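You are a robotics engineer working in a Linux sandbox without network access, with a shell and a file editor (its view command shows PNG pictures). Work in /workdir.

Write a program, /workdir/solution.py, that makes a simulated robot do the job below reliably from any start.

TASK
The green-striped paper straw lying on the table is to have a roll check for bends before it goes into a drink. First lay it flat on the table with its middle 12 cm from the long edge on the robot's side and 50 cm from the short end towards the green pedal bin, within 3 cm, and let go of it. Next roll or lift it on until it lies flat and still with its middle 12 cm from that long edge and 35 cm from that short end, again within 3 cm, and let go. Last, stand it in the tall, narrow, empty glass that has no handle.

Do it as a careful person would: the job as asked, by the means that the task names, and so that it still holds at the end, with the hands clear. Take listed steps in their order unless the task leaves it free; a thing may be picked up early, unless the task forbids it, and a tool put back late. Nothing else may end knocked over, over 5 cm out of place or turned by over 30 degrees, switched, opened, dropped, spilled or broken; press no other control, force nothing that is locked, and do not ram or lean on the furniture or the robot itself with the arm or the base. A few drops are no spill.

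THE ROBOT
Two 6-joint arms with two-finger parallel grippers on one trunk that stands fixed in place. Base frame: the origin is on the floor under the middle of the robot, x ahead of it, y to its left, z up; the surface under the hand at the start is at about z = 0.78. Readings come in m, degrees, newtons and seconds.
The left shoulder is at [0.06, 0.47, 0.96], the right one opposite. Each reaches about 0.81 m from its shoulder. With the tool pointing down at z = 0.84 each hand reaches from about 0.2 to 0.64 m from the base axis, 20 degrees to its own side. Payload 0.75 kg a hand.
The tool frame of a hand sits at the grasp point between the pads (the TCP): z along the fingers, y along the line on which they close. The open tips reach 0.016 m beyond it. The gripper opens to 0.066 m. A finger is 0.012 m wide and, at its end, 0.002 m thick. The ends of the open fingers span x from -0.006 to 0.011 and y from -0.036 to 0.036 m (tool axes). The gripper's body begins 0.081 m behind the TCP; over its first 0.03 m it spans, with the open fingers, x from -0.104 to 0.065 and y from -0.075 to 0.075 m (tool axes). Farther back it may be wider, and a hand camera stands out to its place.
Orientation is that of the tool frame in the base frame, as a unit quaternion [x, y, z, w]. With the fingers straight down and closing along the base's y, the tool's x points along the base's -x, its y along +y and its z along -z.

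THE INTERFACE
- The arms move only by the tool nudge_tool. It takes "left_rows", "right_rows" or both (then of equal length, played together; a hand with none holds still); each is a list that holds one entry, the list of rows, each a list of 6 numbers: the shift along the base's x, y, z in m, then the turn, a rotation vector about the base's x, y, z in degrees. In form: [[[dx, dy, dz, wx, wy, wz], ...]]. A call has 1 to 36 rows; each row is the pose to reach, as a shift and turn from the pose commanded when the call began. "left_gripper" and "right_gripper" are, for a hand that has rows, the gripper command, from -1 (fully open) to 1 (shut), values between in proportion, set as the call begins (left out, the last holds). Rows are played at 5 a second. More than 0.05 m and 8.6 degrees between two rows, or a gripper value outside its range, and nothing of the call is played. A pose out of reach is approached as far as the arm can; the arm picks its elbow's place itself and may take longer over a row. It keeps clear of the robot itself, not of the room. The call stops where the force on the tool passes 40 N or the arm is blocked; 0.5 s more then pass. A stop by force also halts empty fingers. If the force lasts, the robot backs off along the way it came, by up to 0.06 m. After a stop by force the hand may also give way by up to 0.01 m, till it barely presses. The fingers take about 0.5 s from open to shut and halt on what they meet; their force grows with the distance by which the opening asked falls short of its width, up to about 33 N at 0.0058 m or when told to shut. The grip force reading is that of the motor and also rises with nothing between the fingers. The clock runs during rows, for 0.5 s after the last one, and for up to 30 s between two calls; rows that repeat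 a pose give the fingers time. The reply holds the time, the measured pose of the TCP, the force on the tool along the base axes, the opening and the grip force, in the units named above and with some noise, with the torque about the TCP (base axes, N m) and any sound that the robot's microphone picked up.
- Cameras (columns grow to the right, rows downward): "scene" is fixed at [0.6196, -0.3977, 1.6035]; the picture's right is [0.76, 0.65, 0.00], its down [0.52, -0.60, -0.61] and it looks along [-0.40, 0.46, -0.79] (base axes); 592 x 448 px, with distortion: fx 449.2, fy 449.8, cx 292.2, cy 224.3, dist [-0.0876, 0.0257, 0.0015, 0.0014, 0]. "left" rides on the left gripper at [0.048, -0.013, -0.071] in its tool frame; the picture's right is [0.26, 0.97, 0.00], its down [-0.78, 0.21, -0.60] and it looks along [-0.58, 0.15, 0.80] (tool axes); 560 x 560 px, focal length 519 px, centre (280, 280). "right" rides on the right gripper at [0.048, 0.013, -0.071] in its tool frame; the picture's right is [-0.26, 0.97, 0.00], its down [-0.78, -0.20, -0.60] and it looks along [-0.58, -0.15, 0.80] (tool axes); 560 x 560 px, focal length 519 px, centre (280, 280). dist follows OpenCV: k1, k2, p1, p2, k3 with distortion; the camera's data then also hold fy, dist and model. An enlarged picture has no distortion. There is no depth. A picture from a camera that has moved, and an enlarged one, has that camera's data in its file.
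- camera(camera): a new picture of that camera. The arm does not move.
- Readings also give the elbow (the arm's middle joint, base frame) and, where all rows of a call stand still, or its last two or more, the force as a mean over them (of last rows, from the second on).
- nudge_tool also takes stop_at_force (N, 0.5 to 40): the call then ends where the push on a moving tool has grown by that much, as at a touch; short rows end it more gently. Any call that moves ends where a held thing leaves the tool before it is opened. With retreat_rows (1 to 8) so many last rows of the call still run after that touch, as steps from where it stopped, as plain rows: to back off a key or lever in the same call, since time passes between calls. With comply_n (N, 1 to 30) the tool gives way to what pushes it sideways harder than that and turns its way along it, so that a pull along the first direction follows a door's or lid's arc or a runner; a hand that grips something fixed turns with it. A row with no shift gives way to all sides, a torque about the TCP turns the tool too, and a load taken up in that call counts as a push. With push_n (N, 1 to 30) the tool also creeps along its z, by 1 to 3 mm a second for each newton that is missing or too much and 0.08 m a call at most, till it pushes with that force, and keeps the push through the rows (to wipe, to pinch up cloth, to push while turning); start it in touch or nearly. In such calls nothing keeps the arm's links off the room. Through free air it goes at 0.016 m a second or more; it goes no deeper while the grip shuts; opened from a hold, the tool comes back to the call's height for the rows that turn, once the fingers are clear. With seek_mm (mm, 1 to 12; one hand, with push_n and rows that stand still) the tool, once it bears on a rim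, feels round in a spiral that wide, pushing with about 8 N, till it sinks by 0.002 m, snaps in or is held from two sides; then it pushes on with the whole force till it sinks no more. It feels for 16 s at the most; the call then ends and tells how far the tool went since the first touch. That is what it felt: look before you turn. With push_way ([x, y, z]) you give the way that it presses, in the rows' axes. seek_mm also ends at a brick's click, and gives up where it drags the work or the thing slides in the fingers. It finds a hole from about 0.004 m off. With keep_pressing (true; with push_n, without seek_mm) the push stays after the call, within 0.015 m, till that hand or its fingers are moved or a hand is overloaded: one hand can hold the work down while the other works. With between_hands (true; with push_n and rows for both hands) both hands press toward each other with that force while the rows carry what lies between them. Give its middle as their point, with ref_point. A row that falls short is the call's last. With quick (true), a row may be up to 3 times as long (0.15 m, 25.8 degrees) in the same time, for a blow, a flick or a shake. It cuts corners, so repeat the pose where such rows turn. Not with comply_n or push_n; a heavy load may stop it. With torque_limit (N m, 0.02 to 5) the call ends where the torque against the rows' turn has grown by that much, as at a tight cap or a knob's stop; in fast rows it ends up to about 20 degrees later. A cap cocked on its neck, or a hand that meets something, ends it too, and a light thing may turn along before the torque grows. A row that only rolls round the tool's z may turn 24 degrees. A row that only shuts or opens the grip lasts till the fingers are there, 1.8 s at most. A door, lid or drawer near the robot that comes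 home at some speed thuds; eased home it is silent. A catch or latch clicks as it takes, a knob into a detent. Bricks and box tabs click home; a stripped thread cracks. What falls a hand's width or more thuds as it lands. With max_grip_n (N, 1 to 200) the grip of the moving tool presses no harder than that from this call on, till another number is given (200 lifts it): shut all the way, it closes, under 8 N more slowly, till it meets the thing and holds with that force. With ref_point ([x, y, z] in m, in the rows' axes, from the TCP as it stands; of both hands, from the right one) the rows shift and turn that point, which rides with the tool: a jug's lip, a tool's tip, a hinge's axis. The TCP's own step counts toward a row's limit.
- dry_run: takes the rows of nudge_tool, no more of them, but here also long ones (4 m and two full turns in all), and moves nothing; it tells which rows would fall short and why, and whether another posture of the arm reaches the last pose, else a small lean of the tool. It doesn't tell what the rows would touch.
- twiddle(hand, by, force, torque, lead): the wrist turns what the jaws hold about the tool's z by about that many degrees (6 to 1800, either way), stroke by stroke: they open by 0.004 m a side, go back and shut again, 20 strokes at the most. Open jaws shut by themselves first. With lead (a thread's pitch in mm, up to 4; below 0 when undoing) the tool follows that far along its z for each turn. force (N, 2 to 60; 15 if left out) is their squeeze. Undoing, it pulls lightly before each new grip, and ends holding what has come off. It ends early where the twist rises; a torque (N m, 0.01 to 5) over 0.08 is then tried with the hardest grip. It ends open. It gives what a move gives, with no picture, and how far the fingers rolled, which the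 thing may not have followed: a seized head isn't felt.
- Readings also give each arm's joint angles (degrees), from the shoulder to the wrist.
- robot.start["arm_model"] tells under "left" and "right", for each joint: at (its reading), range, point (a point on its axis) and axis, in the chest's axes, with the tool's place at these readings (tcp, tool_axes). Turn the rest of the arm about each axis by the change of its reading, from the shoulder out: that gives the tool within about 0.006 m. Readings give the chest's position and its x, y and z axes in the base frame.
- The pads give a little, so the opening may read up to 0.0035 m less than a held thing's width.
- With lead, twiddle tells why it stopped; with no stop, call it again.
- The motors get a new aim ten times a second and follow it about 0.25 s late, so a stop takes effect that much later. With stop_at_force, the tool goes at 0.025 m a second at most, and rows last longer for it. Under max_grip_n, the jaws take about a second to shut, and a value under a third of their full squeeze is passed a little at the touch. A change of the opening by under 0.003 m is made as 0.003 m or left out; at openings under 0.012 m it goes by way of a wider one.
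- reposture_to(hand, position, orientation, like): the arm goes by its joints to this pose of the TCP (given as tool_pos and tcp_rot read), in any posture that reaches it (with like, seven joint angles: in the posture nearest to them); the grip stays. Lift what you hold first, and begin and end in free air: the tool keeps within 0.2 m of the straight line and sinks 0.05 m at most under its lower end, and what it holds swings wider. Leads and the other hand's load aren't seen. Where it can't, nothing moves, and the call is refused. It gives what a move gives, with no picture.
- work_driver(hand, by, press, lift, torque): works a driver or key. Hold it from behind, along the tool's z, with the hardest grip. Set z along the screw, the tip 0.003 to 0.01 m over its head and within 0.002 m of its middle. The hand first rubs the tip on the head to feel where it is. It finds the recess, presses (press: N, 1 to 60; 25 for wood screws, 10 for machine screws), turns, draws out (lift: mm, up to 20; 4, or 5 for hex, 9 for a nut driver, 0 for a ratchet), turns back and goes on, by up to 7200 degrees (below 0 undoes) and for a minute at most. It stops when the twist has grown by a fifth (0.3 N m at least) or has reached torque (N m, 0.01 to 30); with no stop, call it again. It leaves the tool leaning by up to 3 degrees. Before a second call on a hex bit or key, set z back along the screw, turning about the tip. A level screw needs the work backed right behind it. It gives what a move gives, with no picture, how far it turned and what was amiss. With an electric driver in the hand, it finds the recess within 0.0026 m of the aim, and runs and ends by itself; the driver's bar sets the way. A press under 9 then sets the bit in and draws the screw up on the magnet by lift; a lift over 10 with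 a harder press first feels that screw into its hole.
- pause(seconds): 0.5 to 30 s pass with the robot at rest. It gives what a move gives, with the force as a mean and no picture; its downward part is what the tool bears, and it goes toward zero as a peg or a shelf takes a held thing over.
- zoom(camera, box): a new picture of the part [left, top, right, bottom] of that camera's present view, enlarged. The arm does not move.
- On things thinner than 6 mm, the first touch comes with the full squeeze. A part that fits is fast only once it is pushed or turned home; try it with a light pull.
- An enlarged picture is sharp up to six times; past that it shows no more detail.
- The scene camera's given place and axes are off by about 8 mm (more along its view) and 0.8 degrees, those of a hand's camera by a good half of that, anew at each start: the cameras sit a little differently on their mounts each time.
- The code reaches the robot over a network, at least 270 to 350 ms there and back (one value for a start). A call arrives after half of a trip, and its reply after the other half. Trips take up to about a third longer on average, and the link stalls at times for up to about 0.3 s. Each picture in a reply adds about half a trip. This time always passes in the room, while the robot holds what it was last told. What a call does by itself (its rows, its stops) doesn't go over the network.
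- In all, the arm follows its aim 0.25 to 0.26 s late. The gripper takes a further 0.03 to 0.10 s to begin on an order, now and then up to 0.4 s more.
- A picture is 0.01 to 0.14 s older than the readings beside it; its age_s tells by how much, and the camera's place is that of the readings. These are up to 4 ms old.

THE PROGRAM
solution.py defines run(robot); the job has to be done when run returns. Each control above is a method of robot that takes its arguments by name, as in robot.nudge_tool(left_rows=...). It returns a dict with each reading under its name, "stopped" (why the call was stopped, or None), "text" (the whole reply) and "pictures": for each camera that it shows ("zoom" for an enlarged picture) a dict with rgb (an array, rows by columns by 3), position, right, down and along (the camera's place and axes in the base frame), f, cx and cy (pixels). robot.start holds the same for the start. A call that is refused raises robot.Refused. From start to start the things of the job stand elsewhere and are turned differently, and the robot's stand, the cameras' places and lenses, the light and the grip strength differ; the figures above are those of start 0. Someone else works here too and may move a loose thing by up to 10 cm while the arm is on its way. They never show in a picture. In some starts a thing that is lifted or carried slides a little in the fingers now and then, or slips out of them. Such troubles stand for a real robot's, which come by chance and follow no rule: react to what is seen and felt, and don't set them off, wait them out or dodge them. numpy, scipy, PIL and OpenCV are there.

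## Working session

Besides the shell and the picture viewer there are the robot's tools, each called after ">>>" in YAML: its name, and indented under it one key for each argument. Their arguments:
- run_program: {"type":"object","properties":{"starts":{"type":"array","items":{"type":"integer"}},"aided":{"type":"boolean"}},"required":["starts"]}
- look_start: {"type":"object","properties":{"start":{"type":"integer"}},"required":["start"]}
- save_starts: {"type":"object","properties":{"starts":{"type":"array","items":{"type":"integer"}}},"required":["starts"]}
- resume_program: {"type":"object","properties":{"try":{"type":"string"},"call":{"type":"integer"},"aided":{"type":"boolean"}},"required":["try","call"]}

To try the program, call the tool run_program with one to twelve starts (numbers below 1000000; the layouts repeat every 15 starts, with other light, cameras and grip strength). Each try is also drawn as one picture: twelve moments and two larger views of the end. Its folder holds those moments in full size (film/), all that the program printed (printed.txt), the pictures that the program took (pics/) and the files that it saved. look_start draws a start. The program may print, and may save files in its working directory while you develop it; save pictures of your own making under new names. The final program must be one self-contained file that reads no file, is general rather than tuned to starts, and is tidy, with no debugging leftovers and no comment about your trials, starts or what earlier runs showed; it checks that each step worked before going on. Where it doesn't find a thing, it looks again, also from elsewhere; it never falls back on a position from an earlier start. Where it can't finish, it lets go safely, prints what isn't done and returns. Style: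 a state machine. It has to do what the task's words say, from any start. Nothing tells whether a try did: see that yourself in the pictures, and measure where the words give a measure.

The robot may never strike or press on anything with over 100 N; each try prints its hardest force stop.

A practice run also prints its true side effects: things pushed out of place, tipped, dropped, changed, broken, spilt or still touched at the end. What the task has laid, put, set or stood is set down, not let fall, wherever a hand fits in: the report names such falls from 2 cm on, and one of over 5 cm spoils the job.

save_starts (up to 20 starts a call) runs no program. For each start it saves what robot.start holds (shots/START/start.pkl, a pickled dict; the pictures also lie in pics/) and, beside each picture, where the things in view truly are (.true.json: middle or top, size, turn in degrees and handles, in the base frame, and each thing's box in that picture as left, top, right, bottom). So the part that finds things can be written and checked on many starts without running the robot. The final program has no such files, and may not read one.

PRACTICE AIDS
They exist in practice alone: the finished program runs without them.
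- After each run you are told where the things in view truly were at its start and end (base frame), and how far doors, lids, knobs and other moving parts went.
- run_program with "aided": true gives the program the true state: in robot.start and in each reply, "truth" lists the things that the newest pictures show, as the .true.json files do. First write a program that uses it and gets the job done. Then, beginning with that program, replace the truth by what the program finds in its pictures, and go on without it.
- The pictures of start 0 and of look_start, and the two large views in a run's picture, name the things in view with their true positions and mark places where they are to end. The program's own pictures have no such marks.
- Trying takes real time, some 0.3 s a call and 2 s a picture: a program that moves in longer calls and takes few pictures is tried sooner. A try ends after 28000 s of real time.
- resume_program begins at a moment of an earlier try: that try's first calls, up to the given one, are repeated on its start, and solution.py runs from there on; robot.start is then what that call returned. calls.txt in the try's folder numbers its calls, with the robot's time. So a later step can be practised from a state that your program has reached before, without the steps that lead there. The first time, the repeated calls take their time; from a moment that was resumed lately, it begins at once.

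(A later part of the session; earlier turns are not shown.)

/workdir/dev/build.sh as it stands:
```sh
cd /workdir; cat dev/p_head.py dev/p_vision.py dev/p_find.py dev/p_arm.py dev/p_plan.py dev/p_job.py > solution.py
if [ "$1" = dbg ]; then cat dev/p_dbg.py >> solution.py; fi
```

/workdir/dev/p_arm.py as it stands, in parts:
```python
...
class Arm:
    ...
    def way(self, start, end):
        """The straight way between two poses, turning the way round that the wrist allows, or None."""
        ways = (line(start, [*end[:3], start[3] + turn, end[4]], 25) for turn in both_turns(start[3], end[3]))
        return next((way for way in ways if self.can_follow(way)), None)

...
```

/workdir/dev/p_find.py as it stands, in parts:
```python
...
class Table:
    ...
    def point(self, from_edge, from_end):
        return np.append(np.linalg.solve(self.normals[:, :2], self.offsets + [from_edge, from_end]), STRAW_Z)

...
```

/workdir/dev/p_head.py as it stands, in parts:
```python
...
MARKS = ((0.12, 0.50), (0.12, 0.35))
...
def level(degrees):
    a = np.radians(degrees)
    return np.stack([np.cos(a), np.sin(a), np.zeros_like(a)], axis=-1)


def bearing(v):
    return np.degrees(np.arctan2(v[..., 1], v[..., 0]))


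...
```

```bash
cd /workdir; cat dev/p_arm.py dev/p_plan.py
```

```text
# ---------------------------------------------------------------- arms
# A pose is [x, y, z, heading, tilt]. The fingers always close along a level line; heading is the
# way that the hand camera faces, and tilt leans the fingers from straight down towards it (degrees).

def axes_of(pose):
    """The tool's x, y and z axes, as the columns of a matrix, for any array of poses."""
    pose = np.asarray(pose, float)
    ahead, side = level(pose[..., 3]), level(pose[..., 3] + 90)
    tilt = np.radians(pose[..., 4:5])
    x = -np.cos(tilt) * ahead - np.sin(tilt) * UP
    z = np.sin(tilt) * ahead - np.cos(tilt) * UP
    return np.stack([x, side, z], axis=-1)


def pinching(point, heading, tilt):
    """The poses that have the pads at a point."""
    *xyz, heading, tilt = np.broadcast_arrays(*np.moveaxis(point, -1, 0), heading, tilt)
    pose = np.stack([*xyz, heading, tilt], axis=-1).astype(float)
    return shifted(pose, -axes_of(pose) @ PINCH)


def shifted(pose, shift):
    return np.concatenate([pose[..., :3] + shift, pose[..., 3:]], axis=-1)


def backed(pose, distance):
    return shifted(pose, -distance * axes_of(pose)[..., 2])


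def line(start, end, count):
    return np.linspace(np.asarray(start, float), np.asarray(end, float), count, axis=-2)


class Arm:
    """One arm: what it can reach, and moves that are reckoned from where it really is."""

    def __init__(self, robot, side):
        self.robot, self.side, self.reading = robot, side, robot.start
        model = robot.start["arm_model"][side]
        chain = np.array([model["point"][k] for k in (1, 3, 5)] + [model["tcp"]])
        self.shoulder = chain[0] + robot.start["chest position"]
        self.upper, self.fore, self.hand = np.linalg.norm(np.diff(chain, axis=0), axis=1)
        outwards = np.sign(self.shoulder[1])
        self.watch = np.array([*(self.shoulder + [0.23, -0.02 * outwards, 0.12]), -60 * outwards, 10])

    @property
    def position(self):
        return np.array(self.reading[self.side + "_tool_pos"], float)

    @property
    def axes(self):
        return Rotation.from_quat(self.reading[self.side + "_tcp_rot"]).as_matrix()

    @property
    def pose(self):
        _, y, z = self.axes.T
        heading = bearing(y) - 90
        return np.array([*self.position, heading, np.degrees(np.arctan2(z @ level(heading), -z[2]))])

    @property
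    def pinch(self):
        return self.position + self.axes @ PINCH

    @property
    def holds_straw(self):
        return 0.0025 < self.reading[self.side + "_gripper_width"] < 0.009

    def posture(self, poses):
        """Elbow, wrist, the wrist's three angles and the distance from shoulder to wrist."""
        axes = axes_of(poses)
        wrist = poses[..., :3] - self.hand * axes[..., 2]
        out = wrist - self.shoulder
        span = np.linalg.norm(out, axis=-1)
        cosine = (self.upper ** 2 + span ** 2 - self.fore ** 2) / (2 * self.upper * span)
        rise = (np.arcsin(out[..., 2] / span) + np.arccos(np.clip(cosine, -1, 1)))[..., None]
        elbow = self.shoulder + self.upper * (np.cos(rise) * level(bearing(out)) + np.sin(rise) * UP)
        forearm = unit(wrist - elbow)
        hinge = unit(np.cross(forearm, axes[..., 2]))
        angles = np.stack([angle_about(forearm, level(bearing(out) + 90), hinge),
                           angle_about(hinge, forearm, axes[..., 2]),
                           angle_about(axes[..., 2], hinge, axes[..., 1])], axis=-1)
        return elbow, wrist, angles, span

    def strain(self, poses):
        """0 where the arm is at ease; 1 and more where it is near a limit or its wrist is straight."""
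        _, _, angles, span = self.posture(poses)
        roll, bend, spin = np.moveaxis(np.abs(angles), -1, 0)
        full = self.upper + self.fore
        return np.max([ramp(span, full - 0.09, full - 0.02), ramp(span, 0.28, 0.2), ramp(roll, 100, 150),
                       ramp(bend, 40, 18), ramp(bend, 100, 118), ramp(spin, 130, 162)], axis=0)

    def raised(self, pose, z=TRAVEL_Z):
        """A pose taken up to a height, and drawn in towards the shoulder as far as that needs."""
        pose = shifted(pose, max(z - pose[2], 0) * UP)
        out = self.posture(pose)[1] - self.shoulder
        room = np.sqrt(max((self.upper + self.fore - 0.05) ** 2 - out[2] ** 2, 0.04))
        return shifted(pose, -max(np.hypot(*out[:2]) - room, 0) * level(bearing(out)))

    def can_follow(self, way):
        strain = self.strain(way)
        return np.abs(np.diff(self.posture(way)[2], axis=0)).max() < 45 and strain.max() < max(1.2, strain[0] + 0.1)

    def way(self, start, end):
        """The straight way between two poses, turning the way round that the wrist allows, or None."""
        ways = (line(start, [*end[:3], start[3] + turn, end[4]], 25) for turn in both_turns(start[3], end[3]))
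        return next((way for way in ways if self.can_follow(way)), None)

    def call(self, rows, opening=None):
        options = {self.side + "_rows": [np.asarray(rows, float).tolist()], "max_grip_n": GRIP_FORCE}
        if opening is not None:
            options[self.side + "_gripper"] = float(1 - 2 * opening / FULL_OPENING)
        self.reading = self.robot.nudge_tool(**options)
        if self.reading["stopped"]:
            raise Hindered(self.reading["stopped"])

    def follow(self, way, gently=False, opening=None):
        """Go along a way that begins about where the tool is."""
        step, turn = (0.018, 5) if gently else (0.035, 7)
        steps = np.diff(way, axis=0)
        progress = np.append(0, np.cumsum(np.maximum(np.linalg.norm(steps[:, :3], axis=1) / step,
                                                     np.linalg.norm(steps[:, 3:], axis=1) / turn) + 1e-6))
        count = int(progress[-1] + np.linalg.norm(way[0, :3] - self.position) / step) + 1
        poses = np.column_stack([np.interp(np.linspace(0, progress[-1], count + 1), progress, c) for c in way.T])
        for first in range(0, count, MAX_ROWS):
            part = poses[first:first + MAX_ROWS + 1]
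            fade = np.linspace(1, 0, len(part))[1:, None]
            askew = Rotation.from_matrix(self.axes @ axes_of(part[0]).T).as_rotvec()
            shifts = part[1:, :3] + fade * (self.position - part[0, :3]) - self.position
            turns = Rotation.from_rotvec(fade * askew) * Rotation.from_matrix(axes_of(part[1:]) @ self.axes.T)
            self.call(np.hstack([shifts, turns.as_rotvec(degrees=True)]), opening)

    def move(self, goal, gently=False, opening=None):
        way = self.way(self.pose, goal)
        if way is None:
            raise Hindered(f"the {self.side} arm has no straight way to {np.round(goal, 3)}")
        self.follow(way, gently, opening)

    def settle(self, goal, tolerance):
        """Soft joints leave the tool short of its aim: go on asking until it is there."""
        for _ in range(4):
            if np.linalg.norm(goal[:3] - self.position) < tolerance:
                return
            self.move(goal, gently=True)

    def travel(self, goal, opening=None):
        """Take the empty hand to a high pose, over the top of everything."""
        if self.position[2] < TRAVEL_Z - 0.03:
            self.move(self.raised(self.pose))
        if self.way(self.pose, goal) is None:
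            self.move(np.array([*self.watch[:3], 0, 0]))
        if np.abs(goal[:3] - self.position).max() > 0.02 or np.abs(wrap(goal - self.pose)[3:]).max() > 5:
            self.move(goal, opening=opening)

    def touch_down(self, goal):
        """Lower the fingertips until the table stops them, then ease off. True if that was at its height."""
        self.move(shifted(goal, 0.002 * UP), gently=True)
        lag = 0.0
        for _ in range(8):
            before = self.position[2]
            self.call([[0, 0, -0.004, 0, 0, 0]])
            sunk = before - self.position[2]
            lag = max(lag + 0.004 - sunk, 0)
            if sunk < 0.001 and lag > (0.006 if self.position[2] < goal[2] + 0.005 else 0.012):
                self.call([[0, 0, lag - 0.003, 0, 0, 0]])
                return self.position[2] < goal[2] + 0.01
        return False

    def grip(self, opening):
        self.call(np.zeros((4, 6)), opening)


def both_turns(start, end):
    short = wrap(end - start)
    return short, short - np.copysign(360, short)


# ---------------------------------------------------------------- planning

FINGERS = np.array([(x * wide, y * apart, z) for x in (-1, 1) for y in (-1, 0, 1)
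                    for z, wide, apart in ((0.016, 0.008, 0.026), (-0.02, 0.016, 0.04), (-0.05, 0.022, 0.053))])
HOUSING = np.array([*itertools.product((-0.035, 0.035), np.linspace(-0.075, 0.075, 5), (-0.081, -0.115)),
                    *itertools.product((-0.104, -0.07), (-0.03, 0.03), (-0.081, -0.13)),
                    *itertools.product((0.065,), (-0.03, 0, 0.03), (-0.06, -0.11))])
LINK_RADIUS = 0.045
HEADINGS = np.arange(0.0, 360.0, 15.0)
TILTS = np.arange(-30.0, 41.0, 10.0)
OFFSETS = np.array([-0.072, -0.06, -0.03, 0.0, 0.03, 0.06, 0.072])
NEVER = 1000.0


@dataclass
class Plan:
    """A pick and what follows it. The straw's middle lies `offset` ahead of the pads."""
    arm: Arm
    offset: float
    pick: np.ndarray
    way: np.ndarray
    target: np.ndarray


def holding(middle, heading, tilt, offset):
    """The poses that hold a level straw."""
    return pinching(middle - np.asarray(offset)[..., None] * level(heading), heading, tilt)


def upright_tilt(tilt, offset):
    """The tilt at which the longer part of the straw points down."""
    return tilt - 90 * np.sign(offset)


def straw_in_tool(tilt, offset):
    """The ends of a straw that was picked up level, in tool axes."""
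    ahead = axes_of([0, 0, 0, 0, tilt]).T @ level(0.0)
    return PINCH + (offset + np.array([[-0.5], [0.5]]) * STRAW_LENGTH) * ahead


class Planner:
    """Chooses hand, grip and the straw's turn, with an eye on the steps that are still to come."""

    def __init__(self, arms, table, rim, clutter):
        self.arms, self.table, self.rim, self.clutter = arms, table, rim, clutter

    def spot(self, step):
        """Where to lay the straw for a mark: a little aside if the glass crowds it."""
        mark = self.table.point(*MARKS[step])
        away = (mark - self.rim) * [1, 1, 0]
        return mark + unit(away) * np.clip(0.075 - np.linalg.norm(away), 0, 0.014)

    def from_glass(self, points):
        aside = np.linalg.norm((points - self.rim)[..., :2], axis=-1) - GLASS_RADIUS
        return np.hypot(aside.clip(0), (points[..., 2] - RIM_Z).clip(0))

    def from_clutter(self, points):
        index = np.moveaxis((points - CLUTTER_LOW) / VOXEL, -1, 0)
        return map_coordinates(self.clutter, index, order=1, mode="nearest")

    def pose_cost(self, arm, poses):
        """How awkward or crowded the poses are for the arm and its hand."""
        elbow, wrist, _, _ = arm.posture(poses)
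        turned = np.swapaxes(axes_of(poses), -1, -2)
        fingers, housing = (poses[..., None, :3] + points @ turned for points in (FINGERS, HOUSING))
        links = np.concatenate([line(backed(poses, 0.14)[..., :3], wrist, 2), line(wrist, elbow, 6)], axis=-2)

        def gap(distance):
            return np.min([distance(fingers).min(-1), distance(housing).min(-1),
                           distance(links).min(-1) - LINK_RADIUS], axis=0)

        glass = gap(self.from_glass)
        stand = gap(lambda p: np.hypot((p[..., 0] - STAND_FRONT).clip(0), (p[..., 2] - STAND_TOP).clip(0)))
        table = housing[..., 2].min(-1) - TABLE_Z
        tight = np.stack([arm.strain(poses), ramp(glass, 0.05, 0.012), ramp(stand, 0.04, 0.015), ramp(table, 0.04, 0.02)])
        return (tight ** 2).sum(0) + NEVER * (tight.max(0) > 1) + 3 * ramp(gap(self.from_clutter), 0.04, 0) ** 2

    def straw_cost(self, ends):
        points = line(ends[..., 0, :], ends[..., 1, :], 15)
        glass = ramp(self.from_glass(points).min(-1), 0.04, 0.012)
        return glass ** 2 + NEVER * (glass > 1) + 2 * ramp(self.from_clutter(points).min(-1), 0.03, 0) ** 2

    def hold_costs(self, middle, headings):
        """The cost of holding the lying straw, by arm, heading, tilt and offset."""
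        heading, tilt, offset = np.meshgrid(headings, TILTS, OFFSETS, indexing="ij")
        poses = holding(middle, heading, tilt, offset)
        habit = 0.25 * (tilt / 30) ** 2 + 0.1 * (offset / 0.07) ** 2
        return np.array([np.maximum(self.pose_cost(arm, poses), self.pose_cost(arm, backed(poses, HOVER))) + habit
                         for arm in self.arms])

    def lay_costs(self, middle):
        ends = middle + level(HEADINGS)[:, None] * np.array([[-0.5], [0.5]]) * STRAW_LENGTH
        return self.hold_costs(middle, HEADINGS) + self.straw_cost(ends)[:, None, None]

    def over_glass(self, heading, tilt, offset, z):
        """The poses that hold the straw upright with its lower end at height z on the glass's axis."""
        point = self.rim + (z - self.rim[2] + STRAW_LENGTH / 2 + np.abs(offset))[..., None] * UP
        return pinching(point, heading, upright_tilt(tilt, offset))

    def stand_costs(self):
        heading, tilt, offset = np.meshgrid(HEADINGS, TILTS, OFFSETS, indexing="ij")
        poses = np.array([self.over_glass(heading, tilt, offset, z)
                          for z in np.linspace(TABLE_Z + GLASS_FOOT, RIM_Z + RIM_CLEARANCE, 6)])
        poses = np.concatenate([poses, backed(poses[:1], HOVER)])
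        return np.array([self.pose_cost(arm, poses).max(0) for arm in self.arms]) + NEVER * (np.abs(offset) < 0.05)

    def outlook(self, middle, next_costs):
        """The cost of ending a step at `middle`, counting the best way to go on from there."""
        lay = self.lay_costs(middle)
        onward = (self.hold_costs(middle, HEADINGS) + next_costs.min(axis=1, keepdims=True)).min(axis=(0, 2, 3))
        onward = np.minimum(onward, np.roll(onward, len(HEADINGS) // 2))
        return lay + np.minimum(onward, 10)[:, None, None]

    def plan(self, straw, step):
        """The best plan for a step; failing that, one that lays the straw in a handier place; or None."""
        costs = self.stand_costs()
        for later in reversed(range(step, len(MARKS))):
            costs = self.outlook(self.spot(later), costs)
        plan = self.best_plan(straw, costs, self.spot(step) if step < len(MARKS) else None)
        for spot in ((0.15, 0.45), (0.15, 0.62), (0.2, 0.12)):
            if plan is None:
                middle = self.table.point(*spot)
                plan = self.best_plan(straw, self.outlook(middle, costs), middle, limit=10)
        return plan

    def best_plan(self, straw, end_costs, target, limit=NEVER):
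        headings = bearing(straw.way) + np.array([0, 180])
        turns = np.abs(wrap(HEADINGS - headings[:, None]))[..., None, None]
        costs = self.hold_costs(straw.middle, headings)[:, :, None] + end_costs[:, None] + 0.002 * turns
        best, best_cost = None, limit
        for flat in np.argsort(costs, axis=None)[:400]:
            index = np.unravel_index(flat, costs.shape)
            if costs[index] >= best_cost:
                break
            arm, start, end, tilt, offset = (v[k] for v, k in zip((self.arms, headings, HEADINGS, TILTS, OFFSETS), index))
            pick = holding(straw.middle, start, tilt, offset)
            for way in self.ways(arm, straw.middle, pick, end, offset, target):
                cost = costs[index] + self.way_cost(arm, pick, way, offset)
                if cost < best_cost:
                    best, best_cost = Plan(arm, offset, pick, way, target), cost
        return best

    def ways(self, arm, middle, pick, heading, offset, target):
        """Ways for the hand from a pick: low over the table to a target, or up and over the glass."""
        lifted = shifted(pick, CARRY_HEIGHT * UP)
        for turn in both_turns(pick[3], heading):
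            if target is None:
                high = arm.raised(pick, RIM_Z + 0.13)
                over = self.over_glass(pick[3] + turn, pick[4], offset, RIM_Z + RIM_CLEARANCE)
                yield np.vstack([line(lifted, high, 10), line(high, over, 25)[1:]])
                continue
            progress = np.linspace(0, 1, 25)
            for early, late in ((0, 1), (0.5, 1), (0, 0.5)):
                turned = pick[3] + turn * np.clip((progress - early) / (late - early), 0, 1)
                yield holding(line(middle, target, 25) + CARRY_HEIGHT * UP, turned, pick[4], offset)

    def way_cost(self, arm, pick, way, offset):
        if not arm.can_follow(way):
            return NEVER
        hover = backed(pick, HOVER)
        ends = way[:, None, :3] + straw_in_tool(pick[4], offset) @ np.swapaxes(axes_of(way), -1, -2)
        coming = self.pose_cost(arm, line(hover, arm.raised(hover), 6))
        carrying = self.pose_cost(arm, way) + self.straw_cost(ends)
        return 0.5 * (coming.max() + carrying.max()) + 0.001 * abs(way[-1, 3] - way[0, 3]) + NEVER * (
            max(coming.max(), carrying.max()) >= NEVER)

    def viewpoints(self, arm, busy):
        """Poses from which `arm` sees the glass's rim and stays clear of the busy arm, the best first."""
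        heading, distance, z = np.meshgrid(np.arange(0.0, 360.0, 10.0), [0.27, 0.33, 0.4], [1.05, 1.1], indexing="ij")
        tilt = np.degrees(np.arctan2(distance + 0.07, z + 0.04 - RIM_Z - 0.02)) - 36
        poses = pinching(self.rim - distance[..., None] * level(heading) + (z - RIM_Z)[..., None] * UP, heading, tilt)
        poses = poses.reshape(-1, 5)
        elbow, wrist, _, _ = busy.posture(busy.pose)
        other = np.vstack([line(busy.position, wrist, 5), line(wrist, elbow, 5)])
        own = line(poses[:, :3], arm.posture(poses)[1], 5)
        apart = np.linalg.norm(own[:, :, None] - other, axis=-1).min(axis=(1, 2))
        costs = self.pose_cost(arm, poses) + ramp(apart, 0.32, 0.2) ** 2 + NEVER * (apart < 0.2) + distance.ravel()
        chosen = []
        for k in np.argsort(costs):
            if costs[k] < NEVER and all(abs(wrap(poses[k, 3] - p[3])) >= 30 for p in chosen):
                chosen.append(poses[k])
        return chosen
```

```bash
cd /workdir; cat dev/p_job.py; cat dev/util.py
```

```text
# ---------------------------------------------------------------- looking

class Eyes:
    """Takes pictures and gives them corrected cameras."""

    def __init__(self, robot):
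        self.robot = robot
        self.reference = Picture(robot.start["pictures"]["scene"], "scene")
        self.table_grain = None

    def take(self, camera):
        return Picture(self.robot.camera(camera=camera)["pictures"][camera], camera)

    def hands(self, *arms):
        """Pictures from hand cameras; those that can't be tied to the table are left out."""
        return [tied for arm in arms for tied in calibrate([self.take(arm.side)], self.table_grain)]

    def scene(self, point=None, reach=None):
        """The scene picture, or the part within `reach` of a point, enlarged."""
        if point is None:
            picture = self.take("scene")
        else:
            size = self.reference.size
            half = size * min(reach / self.reference.pixel_size(point) / size[1], 0.5)
            middle = np.clip(self.reference.project(point), half, size - half)
            box = [int(v) for v in (*(middle - half), *(middle + half))]
            picture = Picture(self.robot.zoom(camera="scene", box=box)["pictures"]["zoom"], "scene")
        picture.place, picture.axes = self.reference.place, self.reference.axes
        return picture


def sightings_in(pictures):
    return [seen for seen in map(find_straw, pictures) if seen]


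# ---------------------------------------------------------------- the job

class State(Enum):
    SURVEY = auto()
    LOOK = auto()
    PICK = auto()
    LAY = auto()
    STAND = auto()
    RECOVER = auto()
    GIVE_UP = auto()
    END = auto()


STEPS = ("lay the straw 50 cm from the short end", "lay the straw 35 cm from the short end",
         "stand the straw in the glass")

# Poses that show the strip of table in front of the robot and its corner; a second set looks from elsewhere.
SURVEYS = ({"right": ([0.33, -0.22, 1.08, 90, -15], [0.30, -0.42, 1.10, 90, -22], [0.42, -0.40, 1.10, -80, -15]),
            "left": ([0.33, 0.13, 1.06, -90, 0], [0.38, 0.27, 1.06, -70, -15])},
           {"right": ([0.36, -0.28, 1.06, -90, 0], [0.27, -0.50, 1.10, 70, -20], [0.45, -0.25, 1.06, 20, 0]),
            "left": ([0.28, 0.20, 1.08, -100, -10], [0.42, 0.30, 1.08, 10, 0])})


class Job:
    def __init__(self, robot):
        self.robot, self.eyes = robot, Eyes(robot)
        self.arms = [Arm(robot, side) for side in ("left", "right")]
        self.survey_pictures = [Picture(robot.start["pictures"][arm.side], arm.side) for arm in self.arms]
        self.table = self.rim = self.straw = self.planner = self.plan = self.held = None
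        self.expected = None      # where the straw should be found next
        self.released = False     # it was just set down for the present step
        self.step = self.surveys = self.misses = 0

    def run(self):
        actions = {State.SURVEY: self.survey, State.LOOK: self.look, State.PICK: self.pick, State.LAY: self.lay,
                   State.STAND: self.stand, State.RECOVER: self.recover, State.GIVE_UP: self.give_up}
        state = State.SURVEY
        for count in itertools.count():
            if state is State.END:
                return
            if count > 60:
                state = State.GIVE_UP
            try:
                state = actions[state]()
            except (Hindered, self.robot.Refused) as trouble:
                print(f"{state.name}: {trouble}")
                state = State.RECOVER

    def tour(self, poses):
        """Pictures from a set of survey poses."""
        self.stand_by()
        for arm in self.arms:
            for pose in poses[arm.side]:
                arm.travel(np.array(pose, float))
                yield self.eyes.take(arm.side)
            arm.travel(arm.watch)

    def stand_by(self):
        for arm in sorted(self.arms, key=lambda a: a.position[2]):
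            arm.travel(arm.watch, opening=FULL_OPENING)

    def survey(self):
        """Calibrate the cameras, then find the table's edges and the glass."""
        if self.surveys > len(SURVEYS):
            print("The table's corner or the glass could not be found.")
            return State.GIVE_UP
        self.surveys += 1
        self.survey_pictures += self.tour(SURVEYS[(self.surveys - 1) % len(SURVEYS)])
        self.eyes.reference = self.eyes.take("scene")
        pictures = calibrate([self.eyes.reference] + self.survey_pictures)
        if self.eyes.reference not in pictures or len(pictures) < 4:
            return State.SURVEY
        grains = np.array([grain(picture) for picture in pictures])
        edges = [find_edge(pictures, grains, inwards) for inwards in (0, 90)]
        if None in edges or abs(edges[0][0] @ edges[1][0]) > 0.05:
            return State.SURVEY
        table = Table(*edges)
        self.rim = find_rim(pictures, table.point(0.2, 0.45), np.array([0.25, 0.5]), needed=2)
        if self.rim is None:
            return State.SURVEY
        on_top = table.measure(TABLE_CELLS).min(axis=-1) > 0
        self.eyes.table_grain = (on_top * grains.sum(axis=0) / np.maximum((grains != 0).sum(axis=0), 1)).astype(np.float32)
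        self.table, self.expected = table, table.point(0.16, 0.58)
        return State.LOOK

    def look(self):
        """With the hands clear, see how things lie, check the last step and plan the next."""
        self.stand_by()
        pictures = [self.eyes.scene(), *self.eyes.hands(*self.arms)]
        rim = find_rim([self.eyes.scene(self.rim, 0.16), *pictures], self.rim, 0.16)
        self.straw = self.search_straw(pictures[1:]) if rim is not None else None
        if self.straw is None:
            self.misses += 1
            print(f"The {'glass' if rim is None else 'straw'} was not found.")
            return State.GIVE_UP if self.misses > 2 else State.LOOK if rim is not None else State.SURVEY
        self.rim, self.expected, self.misses = rim, self.straw.middle, 0
        self.planner = Planner(self.arms, self.table, rim, clutter_distance(pictures, self.table))
        released, self.released = self.released, False
        if self.is_in_glass(self.straw):
            if self.step < len(MARKS):
                return State.GIVE_UP
            print("Done: the straw stands in the glass.")
            return State.END
        if released and self.step < len(MARKS):
            place = self.table.measure(self.straw.middle)
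            if np.linalg.norm(place - MARKS[self.step]) < MARK_TOLERANCE and self.is_flat(self.straw):
                print(f"Done: the straw lies {place[0] * 100:.1f} cm from the edge, {place[1] * 100:.1f} cm from the end.")
                self.step += 1
        self.plan = self.planner.plan(self.straw, self.step)
        if self.plan is None:
            self.misses += 1
            print("No hand can take the straw as it lies.")
            return State.GIVE_UP
        return State.PICK

    def search_straw(self, pictures):
        """Look where the straw is expected, then all over the table, then with the hands from other sides."""
        sightings = sightings_in(pictures)
        tiles = [self.table.point(u, v) for u in (0.15, 0.45) for v in (0.55, 0.25, 0.85)]
        views = itertools.chain((self.eyes.scene(point, 0.17) for point in [self.expected, *tiles]),
                                (tied for poses in SURVEYS for picture in self.tour(poses)
                                 for tied in calibrate([picture], self.eyes.table_grain)))
        for picture in views:
            sightings += sightings_in([picture])
            straw = self.explain(sightings)
            if straw:
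                self.stand_by()
                return straw
        return None

    def explain(self, sightings):
        """The straw, if the sightings pin it down: flat on the table, in the glass or lying on something."""
        if not sightings:
            return None
        flat = lying_straw(sightings)
        fits = [flat]
        if len({tuple(s.picture.place) for s in sightings}) > 1:
            upright = self.rim + np.array([[GLASS_FOOT], [GLASS_FOOT + STRAW_LENGTH]]) * UP - GLASS_HEIGHT * UP
            fits += [fit_straw(sightings, guess, 0.1) for guess in (upright, flat.ends)]
        sure = sum(s.stripes for s in sightings) > 18
        return next((fit for fit in fits if sure and fit.misfit < 0.007 and fit.doubt < 0.008), None)

    def is_flat(self, straw):
        return np.abs(straw.ends[:, 2] - STRAW_Z).max() < 0.008

    def is_in_glass(self, straw):
        low, high = sorted(straw.ends, key=lambda end: end[2])
        if high[2] < RIM_Z or low[2] > RIM_Z - 0.015:
            return False
        at_rim = low + (high - low) * (RIM_Z - low[2]) / (high[2] - low[2])
        return max(np.linalg.norm((point - self.rim)[:2]) for point in (low, at_rim)) < GLASS_RADIUS + 0.004

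    def pick(self):
        """Come down on the straw, correcting by the hand's camera, and take it."""
        arm, pick, straw = self.plan.arm, self.plan.pick, self.straw
        arm.travel(arm.raised(backed(pick, HOVER)), opening=PICK_OPENING)
        arm.move(backed(pick, HOVER), opening=PICK_OPENING)
        sightings = sightings_in(self.eyes.hands(arm) or [self.eyes.take(arm.side)])
        straw = lying_straw(sightings, straw.ends) if sightings else None
        if straw is None or np.linalg.norm(straw.ends - self.straw.ends, axis=1).max() > 0.02:
            print("The straw is not where it was.")
            return State.LOOK
        heading = pick[3] + wrap(bearing(straw.way) - bearing(self.straw.way))
        pick = holding(straw.middle, heading, pick[4], self.plan.offset)
        arm.move(backed(pick, 0.025), gently=True)
        arm.settle(backed(pick, 0.02), 0.005)
        if not self.is_between_fingers(arm, straw) or not arm.touch_down(pick):
            print("The fingers did not come down beside the straw.")
            return State.RECOVER
        arm.grip(0)
        self.held = (straw.ends - arm.position) @ arm.axes
        self.held[:, 1] = 0
        if arm.holds_straw:
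            arm.move(shifted(arm.pose, CARRY_HEIGHT * UP), gently=True)
            arm.settle(shifted(pick, CARRY_HEIGHT * UP), 0.012)
        if not arm.holds_straw:
            print("The straw was missed.")
            return State.RECOVER
        return State.STAND if self.plan.target is None else State.LAY

    def is_between_fingers(self, arm, straw):
        sightings = sightings_in([self.eyes.take(arm.side)])
        if not sightings:
            return False
        ends = sightings[0].picture.at_height(sightings[0].pixels, STRAW_Z)
        return abs(np.cross(unit(ends[1] - ends[0]), arm.pinch - ends[0])[2]) < PICK_OPENING / 2 - 0.008

    def see_held(self, pictures, doubt):
        """Where the held straw is now; it may have slid or swung in the fingers."""
        arm = self.plan.arm
        guess = arm.position + self.held @ arm.axes.T
        straw = fit_straw(sightings_in(pictures), guess, doubt, arm.pinch)
        if straw.misfit > 0.008:
            return Straw(guess, straw.misfit, doubt)
        self.held = (straw.ends - arm.position) @ arm.axes
        return straw

    def must_hold(self):
        if not self.plan.arm.holds_straw:
            raise Hindered("the straw has slipped out of the fingers")

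    def lay(self):
        """Carry the straw low over the table, bring its middle over the target and set it down."""
        arm, target = self.plan.arm, self.plan.target
        self.expected = target
        arm.follow(self.plan.way, gently=True)
        self.must_hold()
        other = next(a for a in self.arms if a is not arm)
        straw = self.see_held([self.eyes.scene(target, 0.16), *self.eyes.hands(other)], 0.02)
        down = shifted(self.plan.way[-1], -CARRY_HEIGHT * UP)
        down[:2] = arm.position[:2] + (target - straw.middle)[:2]
        arm.settle(shifted(down, 0.015 * UP), 0.005)
        self.must_hold()
        if not arm.touch_down(down):
            raise Hindered("something is in the way under the straw")
        self.released = arm.holds_straw
        self.let_go(arm)
        return State.LOOK

    def let_go(self, arm):
        arm.grip(PICK_OPENING)
        arm.move(backed(arm.pose, HOVER), gently=True)

    def stand(self):
        """Turn the straw upright over the glass, aim it with two cameras, lower it to the bottom and let go."""
        arm = self.plan.arm
        other = next(a for a in self.arms if a is not arm)
        arm.follow(self.plan.way, gently=True)
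        self.must_hold()
        self.expected = self.rim - GLASS_HEIGHT / 3 * UP
        pictures = []
        for pose in self.planner.viewpoints(other, arm)[:3]:
            other.travel(pose)
            pictures = self.eyes.hands(other) + pictures
            straw = self.see_straw_and_rim(pictures)
            if straw.doubt < 0.006:
                break
        else:
            raise Hindered("the held straw can't be made out")
        for height in (RIM_Z + 0.025, RIM_Z - 0.03):
            for _ in range(4):
                self.lower_to(height)
                straw = self.see_straw_and_rim(self.eyes.hands(other))
                low = min(straw.ends, key=lambda end: end[2])
                if np.linalg.norm((low - self.rim)[:2]) < (0.008 if height > RIM_Z else 0.018):
                    break
                if height < RIM_Z:
                    raise Hindered("the straw has missed the glass")
            else:
                raise Hindered("the straw can't be brought over the glass")
        self.lower_to(TABLE_Z + GLASS_FOOT + 0.02)
        self.lower_to(TABLE_Z + GLASS_FOOT + 0.003)
        self.let_go(arm)
        return State.LOOK

    def see_straw_and_rim(self, pictures):
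        arm = self.plan.arm
        pictures = [self.eyes.scene((arm.pinch + 2 * self.rim) / 3, 0.17), *pictures]
        rim = find_rim(pictures[:2], self.rim, 0.14)
        if rim is None:
            raise Hindered("the glass is not to be seen")
        self.rim = rim
        return self.see_held(pictures, 0.015)

    def lower_to(self, height):
        """Bring the straw upright, with its lower end at a height and its part below the rim on the glass's axis."""
        arm = self.plan.arm
        low, high = sorted(self.held, key=lambda end: (arm.axes @ end)[2])
        goal = arm.pose
        lean = arm.axes @ (high - low)
        goal[4] += np.clip(np.degrees(np.arctan2(lean @ level(goal[3]), lean[2])), -20, 20)
        share = max(RIM_Z - height, 0) / 2 / STRAW_LENGTH
        goal[:2] = (self.rim - axes_of(goal) @ (low + share * (high - low)))[:2]
        goal[2] = height - (axes_of(goal) @ low)[2]
        if np.linalg.norm((goal[:3] - arm.position)[:2]) > 0.015:
            arm.move(np.array([*goal[:2], max(goal[2], arm.position[2]), *goal[3:]]), gently=True)
        arm.move(goal, gently=True)
        arm.settle(goal, 0.005)
        self.must_hold()

    def recover(self):
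        """Set down what is held, and get the hands up."""
        for arm in self.arms:
            arm.reading = self.robot.pause(seconds=0.5)
            if arm.position[2] < TRAVEL_Z - 0.03 and not arm.holds_straw:
                self.let_go(arm)
        return State.LOOK if self.table else State.SURVEY

    def give_up(self):
        print("Not done:", "; ".join(STEPS[self.step:]))
        return State.END


def run(robot):
    Job(robot).run()
import json, pickle, glob, os, numpy as np, cv2
from PIL import Image
def load(path):
    path=path[:-4] if path.endswith('.png') else path
    d=json.load(open(path+'.json'))
    d={k:(np.array(v) if isinstance(v,list) else v) for k,v in d.items()}
    d['rgb']=np.array(Image.open(path+'.png').convert('RGB'))
    return d
def truth(s):
    T={}
    for k in range(s%15,200,15):
        for c in ['scene','left','right']:
            f=f'/workdir/shots/{k}/pics/000_{c}.true.json'
            if os.path.exists(f):
                for t in json.load(open(f))['things']:
                    if t['name']=='tall glass' and 'centre' not in t: t=dict(t,centre=[*t['top'][:2],0.855])
                    T.setdefault(t['name'],t)
    tb=T['table front strip']['top']
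    T['edge']=(tb[0]-0.12,tb[1]-0.76)
    return T
def start(s): return pickle.load(open(f'/workdir/shots/{s}/start.pkl','rb'))
def montage(ims,cols,path,size=None):
    ims=[Image.fromarray(i) if isinstance(i,np.ndarray) else i for i in ims]
    if size: ims=[i.resize(size,Image.LANCZOS) for i in ims]
    w=max(i.width for i in ims);h=max(i.height for i in ims)
    M=Image.new('RGB',(w*cols,h*((len(ims)+cols-1)//cols)))
    for k,i in enumerate(ims): M.paste(i,(w*(k%cols),h*(k//cols)))
    M.save(path)
```

```bash
cd /workdir; cat > dev/p_dbg.py <<'EOF'


# ---- debug footer
import time as _time, traceback as _tb
_log = open("dbg.txt", "w")
_state = {"n": 0, "t": 0, "truth": {}}
np.set_printoptions(precision=4, suppress=True, linewidth=200)

def dbg(*a):
    print(f"[{_state['n']:3d} {_state['t']:6.1f}]", *a, file=_log, flush=True)

_print = print
def print(*a, **k):
    _print(*a, **k)
    if "file" not in k:
        dbg("PRINT", *a)

def _truth(reply):
    for t in reply.get("truth") or []:
        old = _state["truth"].get(t["name"])
        short = {k: v for k, v in t.items() if k not in ("name", "box", "size", "handles")}
        if old != short and ("straw" in t["name"] or old is not None or "glass" in t["name"]):
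            dbg("   TRUTH", t["name"], short)
        _state["truth"][t["name"]] = short

class _Proxy:
    def __init__(self, robot):
        self._r = robot
        self.start, self.Refused = robot.start, robot.Refused
        _truth(robot.start)
    def __getattr__(self, name):
        f = getattr(self._r, name)
        def call(**kw):
            _state["n"] += 1
            try:
                r = f(**kw)
            except Exception as e:
                dbg(name, "REFUSED", e)
                raise
            _state["t"] = r.get("t", _state["t"])
            if name == "nudge_tool":
                for side in ("left", "right"):
                    if side + "_rows" in kw:
                        rows = np.array(kw[side + "_rows"][0])
                        _, y, z = Rotation.from_quat(r[side + "_tcp_rot"]).as_matrix().T
                        h = bearing(y) - 90
                        dbg(f"  {side[0]} n={len(rows)} d={rows[-1].round(3)} g={kw.get(side + '_gripper')} -> {np.array(r[side + '_tool_pos'])} h={h:.1f} t={np.degrees(np.arctan2(z @ level(h), -z[2])):.1f} roll={np.degrees(np.arcsin(y[2])):.1f}"
                            f" w={r[side + '_gripper_width']} gf={r[side + '_grip_force']} F={r[side + '_contact_force']} {r['stopped'] or ''} {r.get('sound') or ''}")
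            else:
                dbg("  ", name, kw)
            _truth(r)
            return r
        return call

def _wrap(cls, name, show=None):
    f = getattr(cls, name)
    def g(self, *a, **k):
        if show is None:
            dbg("==", name, "step", getattr(self, "step", ""))
        t0 = _time.process_time()
        r = f(self, *a, **k)
        if show:
            dbg("--", name, show(self, r, *a), f"cpu {_time.process_time() - t0:.1f}")
        return r
    setattr(cls, name, g)

def _s(s):
    return None if s is None else f"mid {s.middle} way {s.way} misfit {s.misfit:.4f} doubt {s.doubt:.4f}"

for _n in ("survey", "look", "pick", "lay", "stand", "recover", "give_up"):
    _wrap(Job, _n)
_wrap(Job, "explain", lambda j, r, sg: f"{[(s.picture.camera, s.stripes, s.whole.astype(int).tolist()) for s in sg]} {_s(r)}")
_wrap(Job, "see_held", lambda j, r, *a: f"{_s(r)} rim {j.rim} held {j.held.ravel()}")
_wrap(Planner, "plan", lambda p, r, *a: r and f"{r.arm.side} off {r.offset} pick {r.pick} end {r.way[-1]} target {r.target} rim {p.rim} marks {p.table.point(*MARKS[0])} {p.table.point(*MARKS[1])}")
_fs = find_straw
def find_straw(picture):
    s = _fs(picture)
    dbg("     straw in", picture.camera, s and (s.stripes, s.whole.astype(int).tolist(), s.pixels.round().ravel().tolist()))
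    return s
_ls = lying_straw
def lying_straw(*a, **k):
    s = _ls(*a, **k)
    dbg("     lying", _s(s))
    return s

_run = run
def run(robot):
    try:
        _run(_Proxy(robot))
    except Exception:
        dbg(_tb.format_exc())
        raise
EOF
sh dev/build.sh dbg; python -c "import solution"; rm -f dbg.txt; ls runs | tail -3
```

```text
006_start5
006_start6
006_start8
```

>>> run_program:
  starts: [0]
  aided: true

```text
start 0: the program ran to its end; ended at 186 s after 119 calls; force stops 0; side effects: none; picture: runs/007_start0/film.png
truly, at the start (base frame, m): paper straw middle [0.44, 0.128, 0.783], turned -90.0 degrees; table front strip top [0.325, 0.35, 0.78], turned -90.0 degrees; tall glass middle [0.35, -0.155, 0.855], turned -70.0 degrees; artificial flower bunch middle [0.594, 0.158, 0.877], turned -90.0 degrees; woven flower basket middle [0.607, 0.165, 0.826], turned -90.0 degrees; clear plastic tub middle [0.6, 0.35, 0.812], turned -88.0 degrees; coconut jelly middle [0.599, 0.35, 0.79]; spoon middle [0.57, -0.092, 0.789], turned -4.0 degrees; teaspoon middle [0.54, -0.262, 0.787], turned 5.0 degrees; dial middle [0.54, -0.362, 0.828], turned to 0.0 degrees (shut 0.0, open 355.0)
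truly, at the end (base frame, m): paper straw middle [0.343, -0.138, 0.891], turned -74.0 degrees; table front strip top [0.325, 0.35, 0.78], turned -90.0 degrees; dial middle [0.54, -0.362, 0.828], turned to 0.0 degrees (shut 0.0, open 355.0); tall glass middle [0.35, -0.155, 0.855], turned -70.0 degrees; kitchen timer middle [0.54, -0.362, 0.797], turned -90.0 degrees; clear plastic tub middle [0.6, 0.35, 0.812], turned -88.0 degrees; coconut jelly middle [0.599, 0.35, 0.79]
truly, parts that move: dial turns from 0 (shut) to 355 (open) degrees: 0 at the start, 0 to 0 on the way, 0 at the end
Done: the straw lies 12.2 cm from the edge, 49.8 cm from the end.
Done: the straw lies 11.8 cm from the edge, 33.9 cm from the end.
No hand can take the straw as it lies.
Not done: stand the straw in the glass
```

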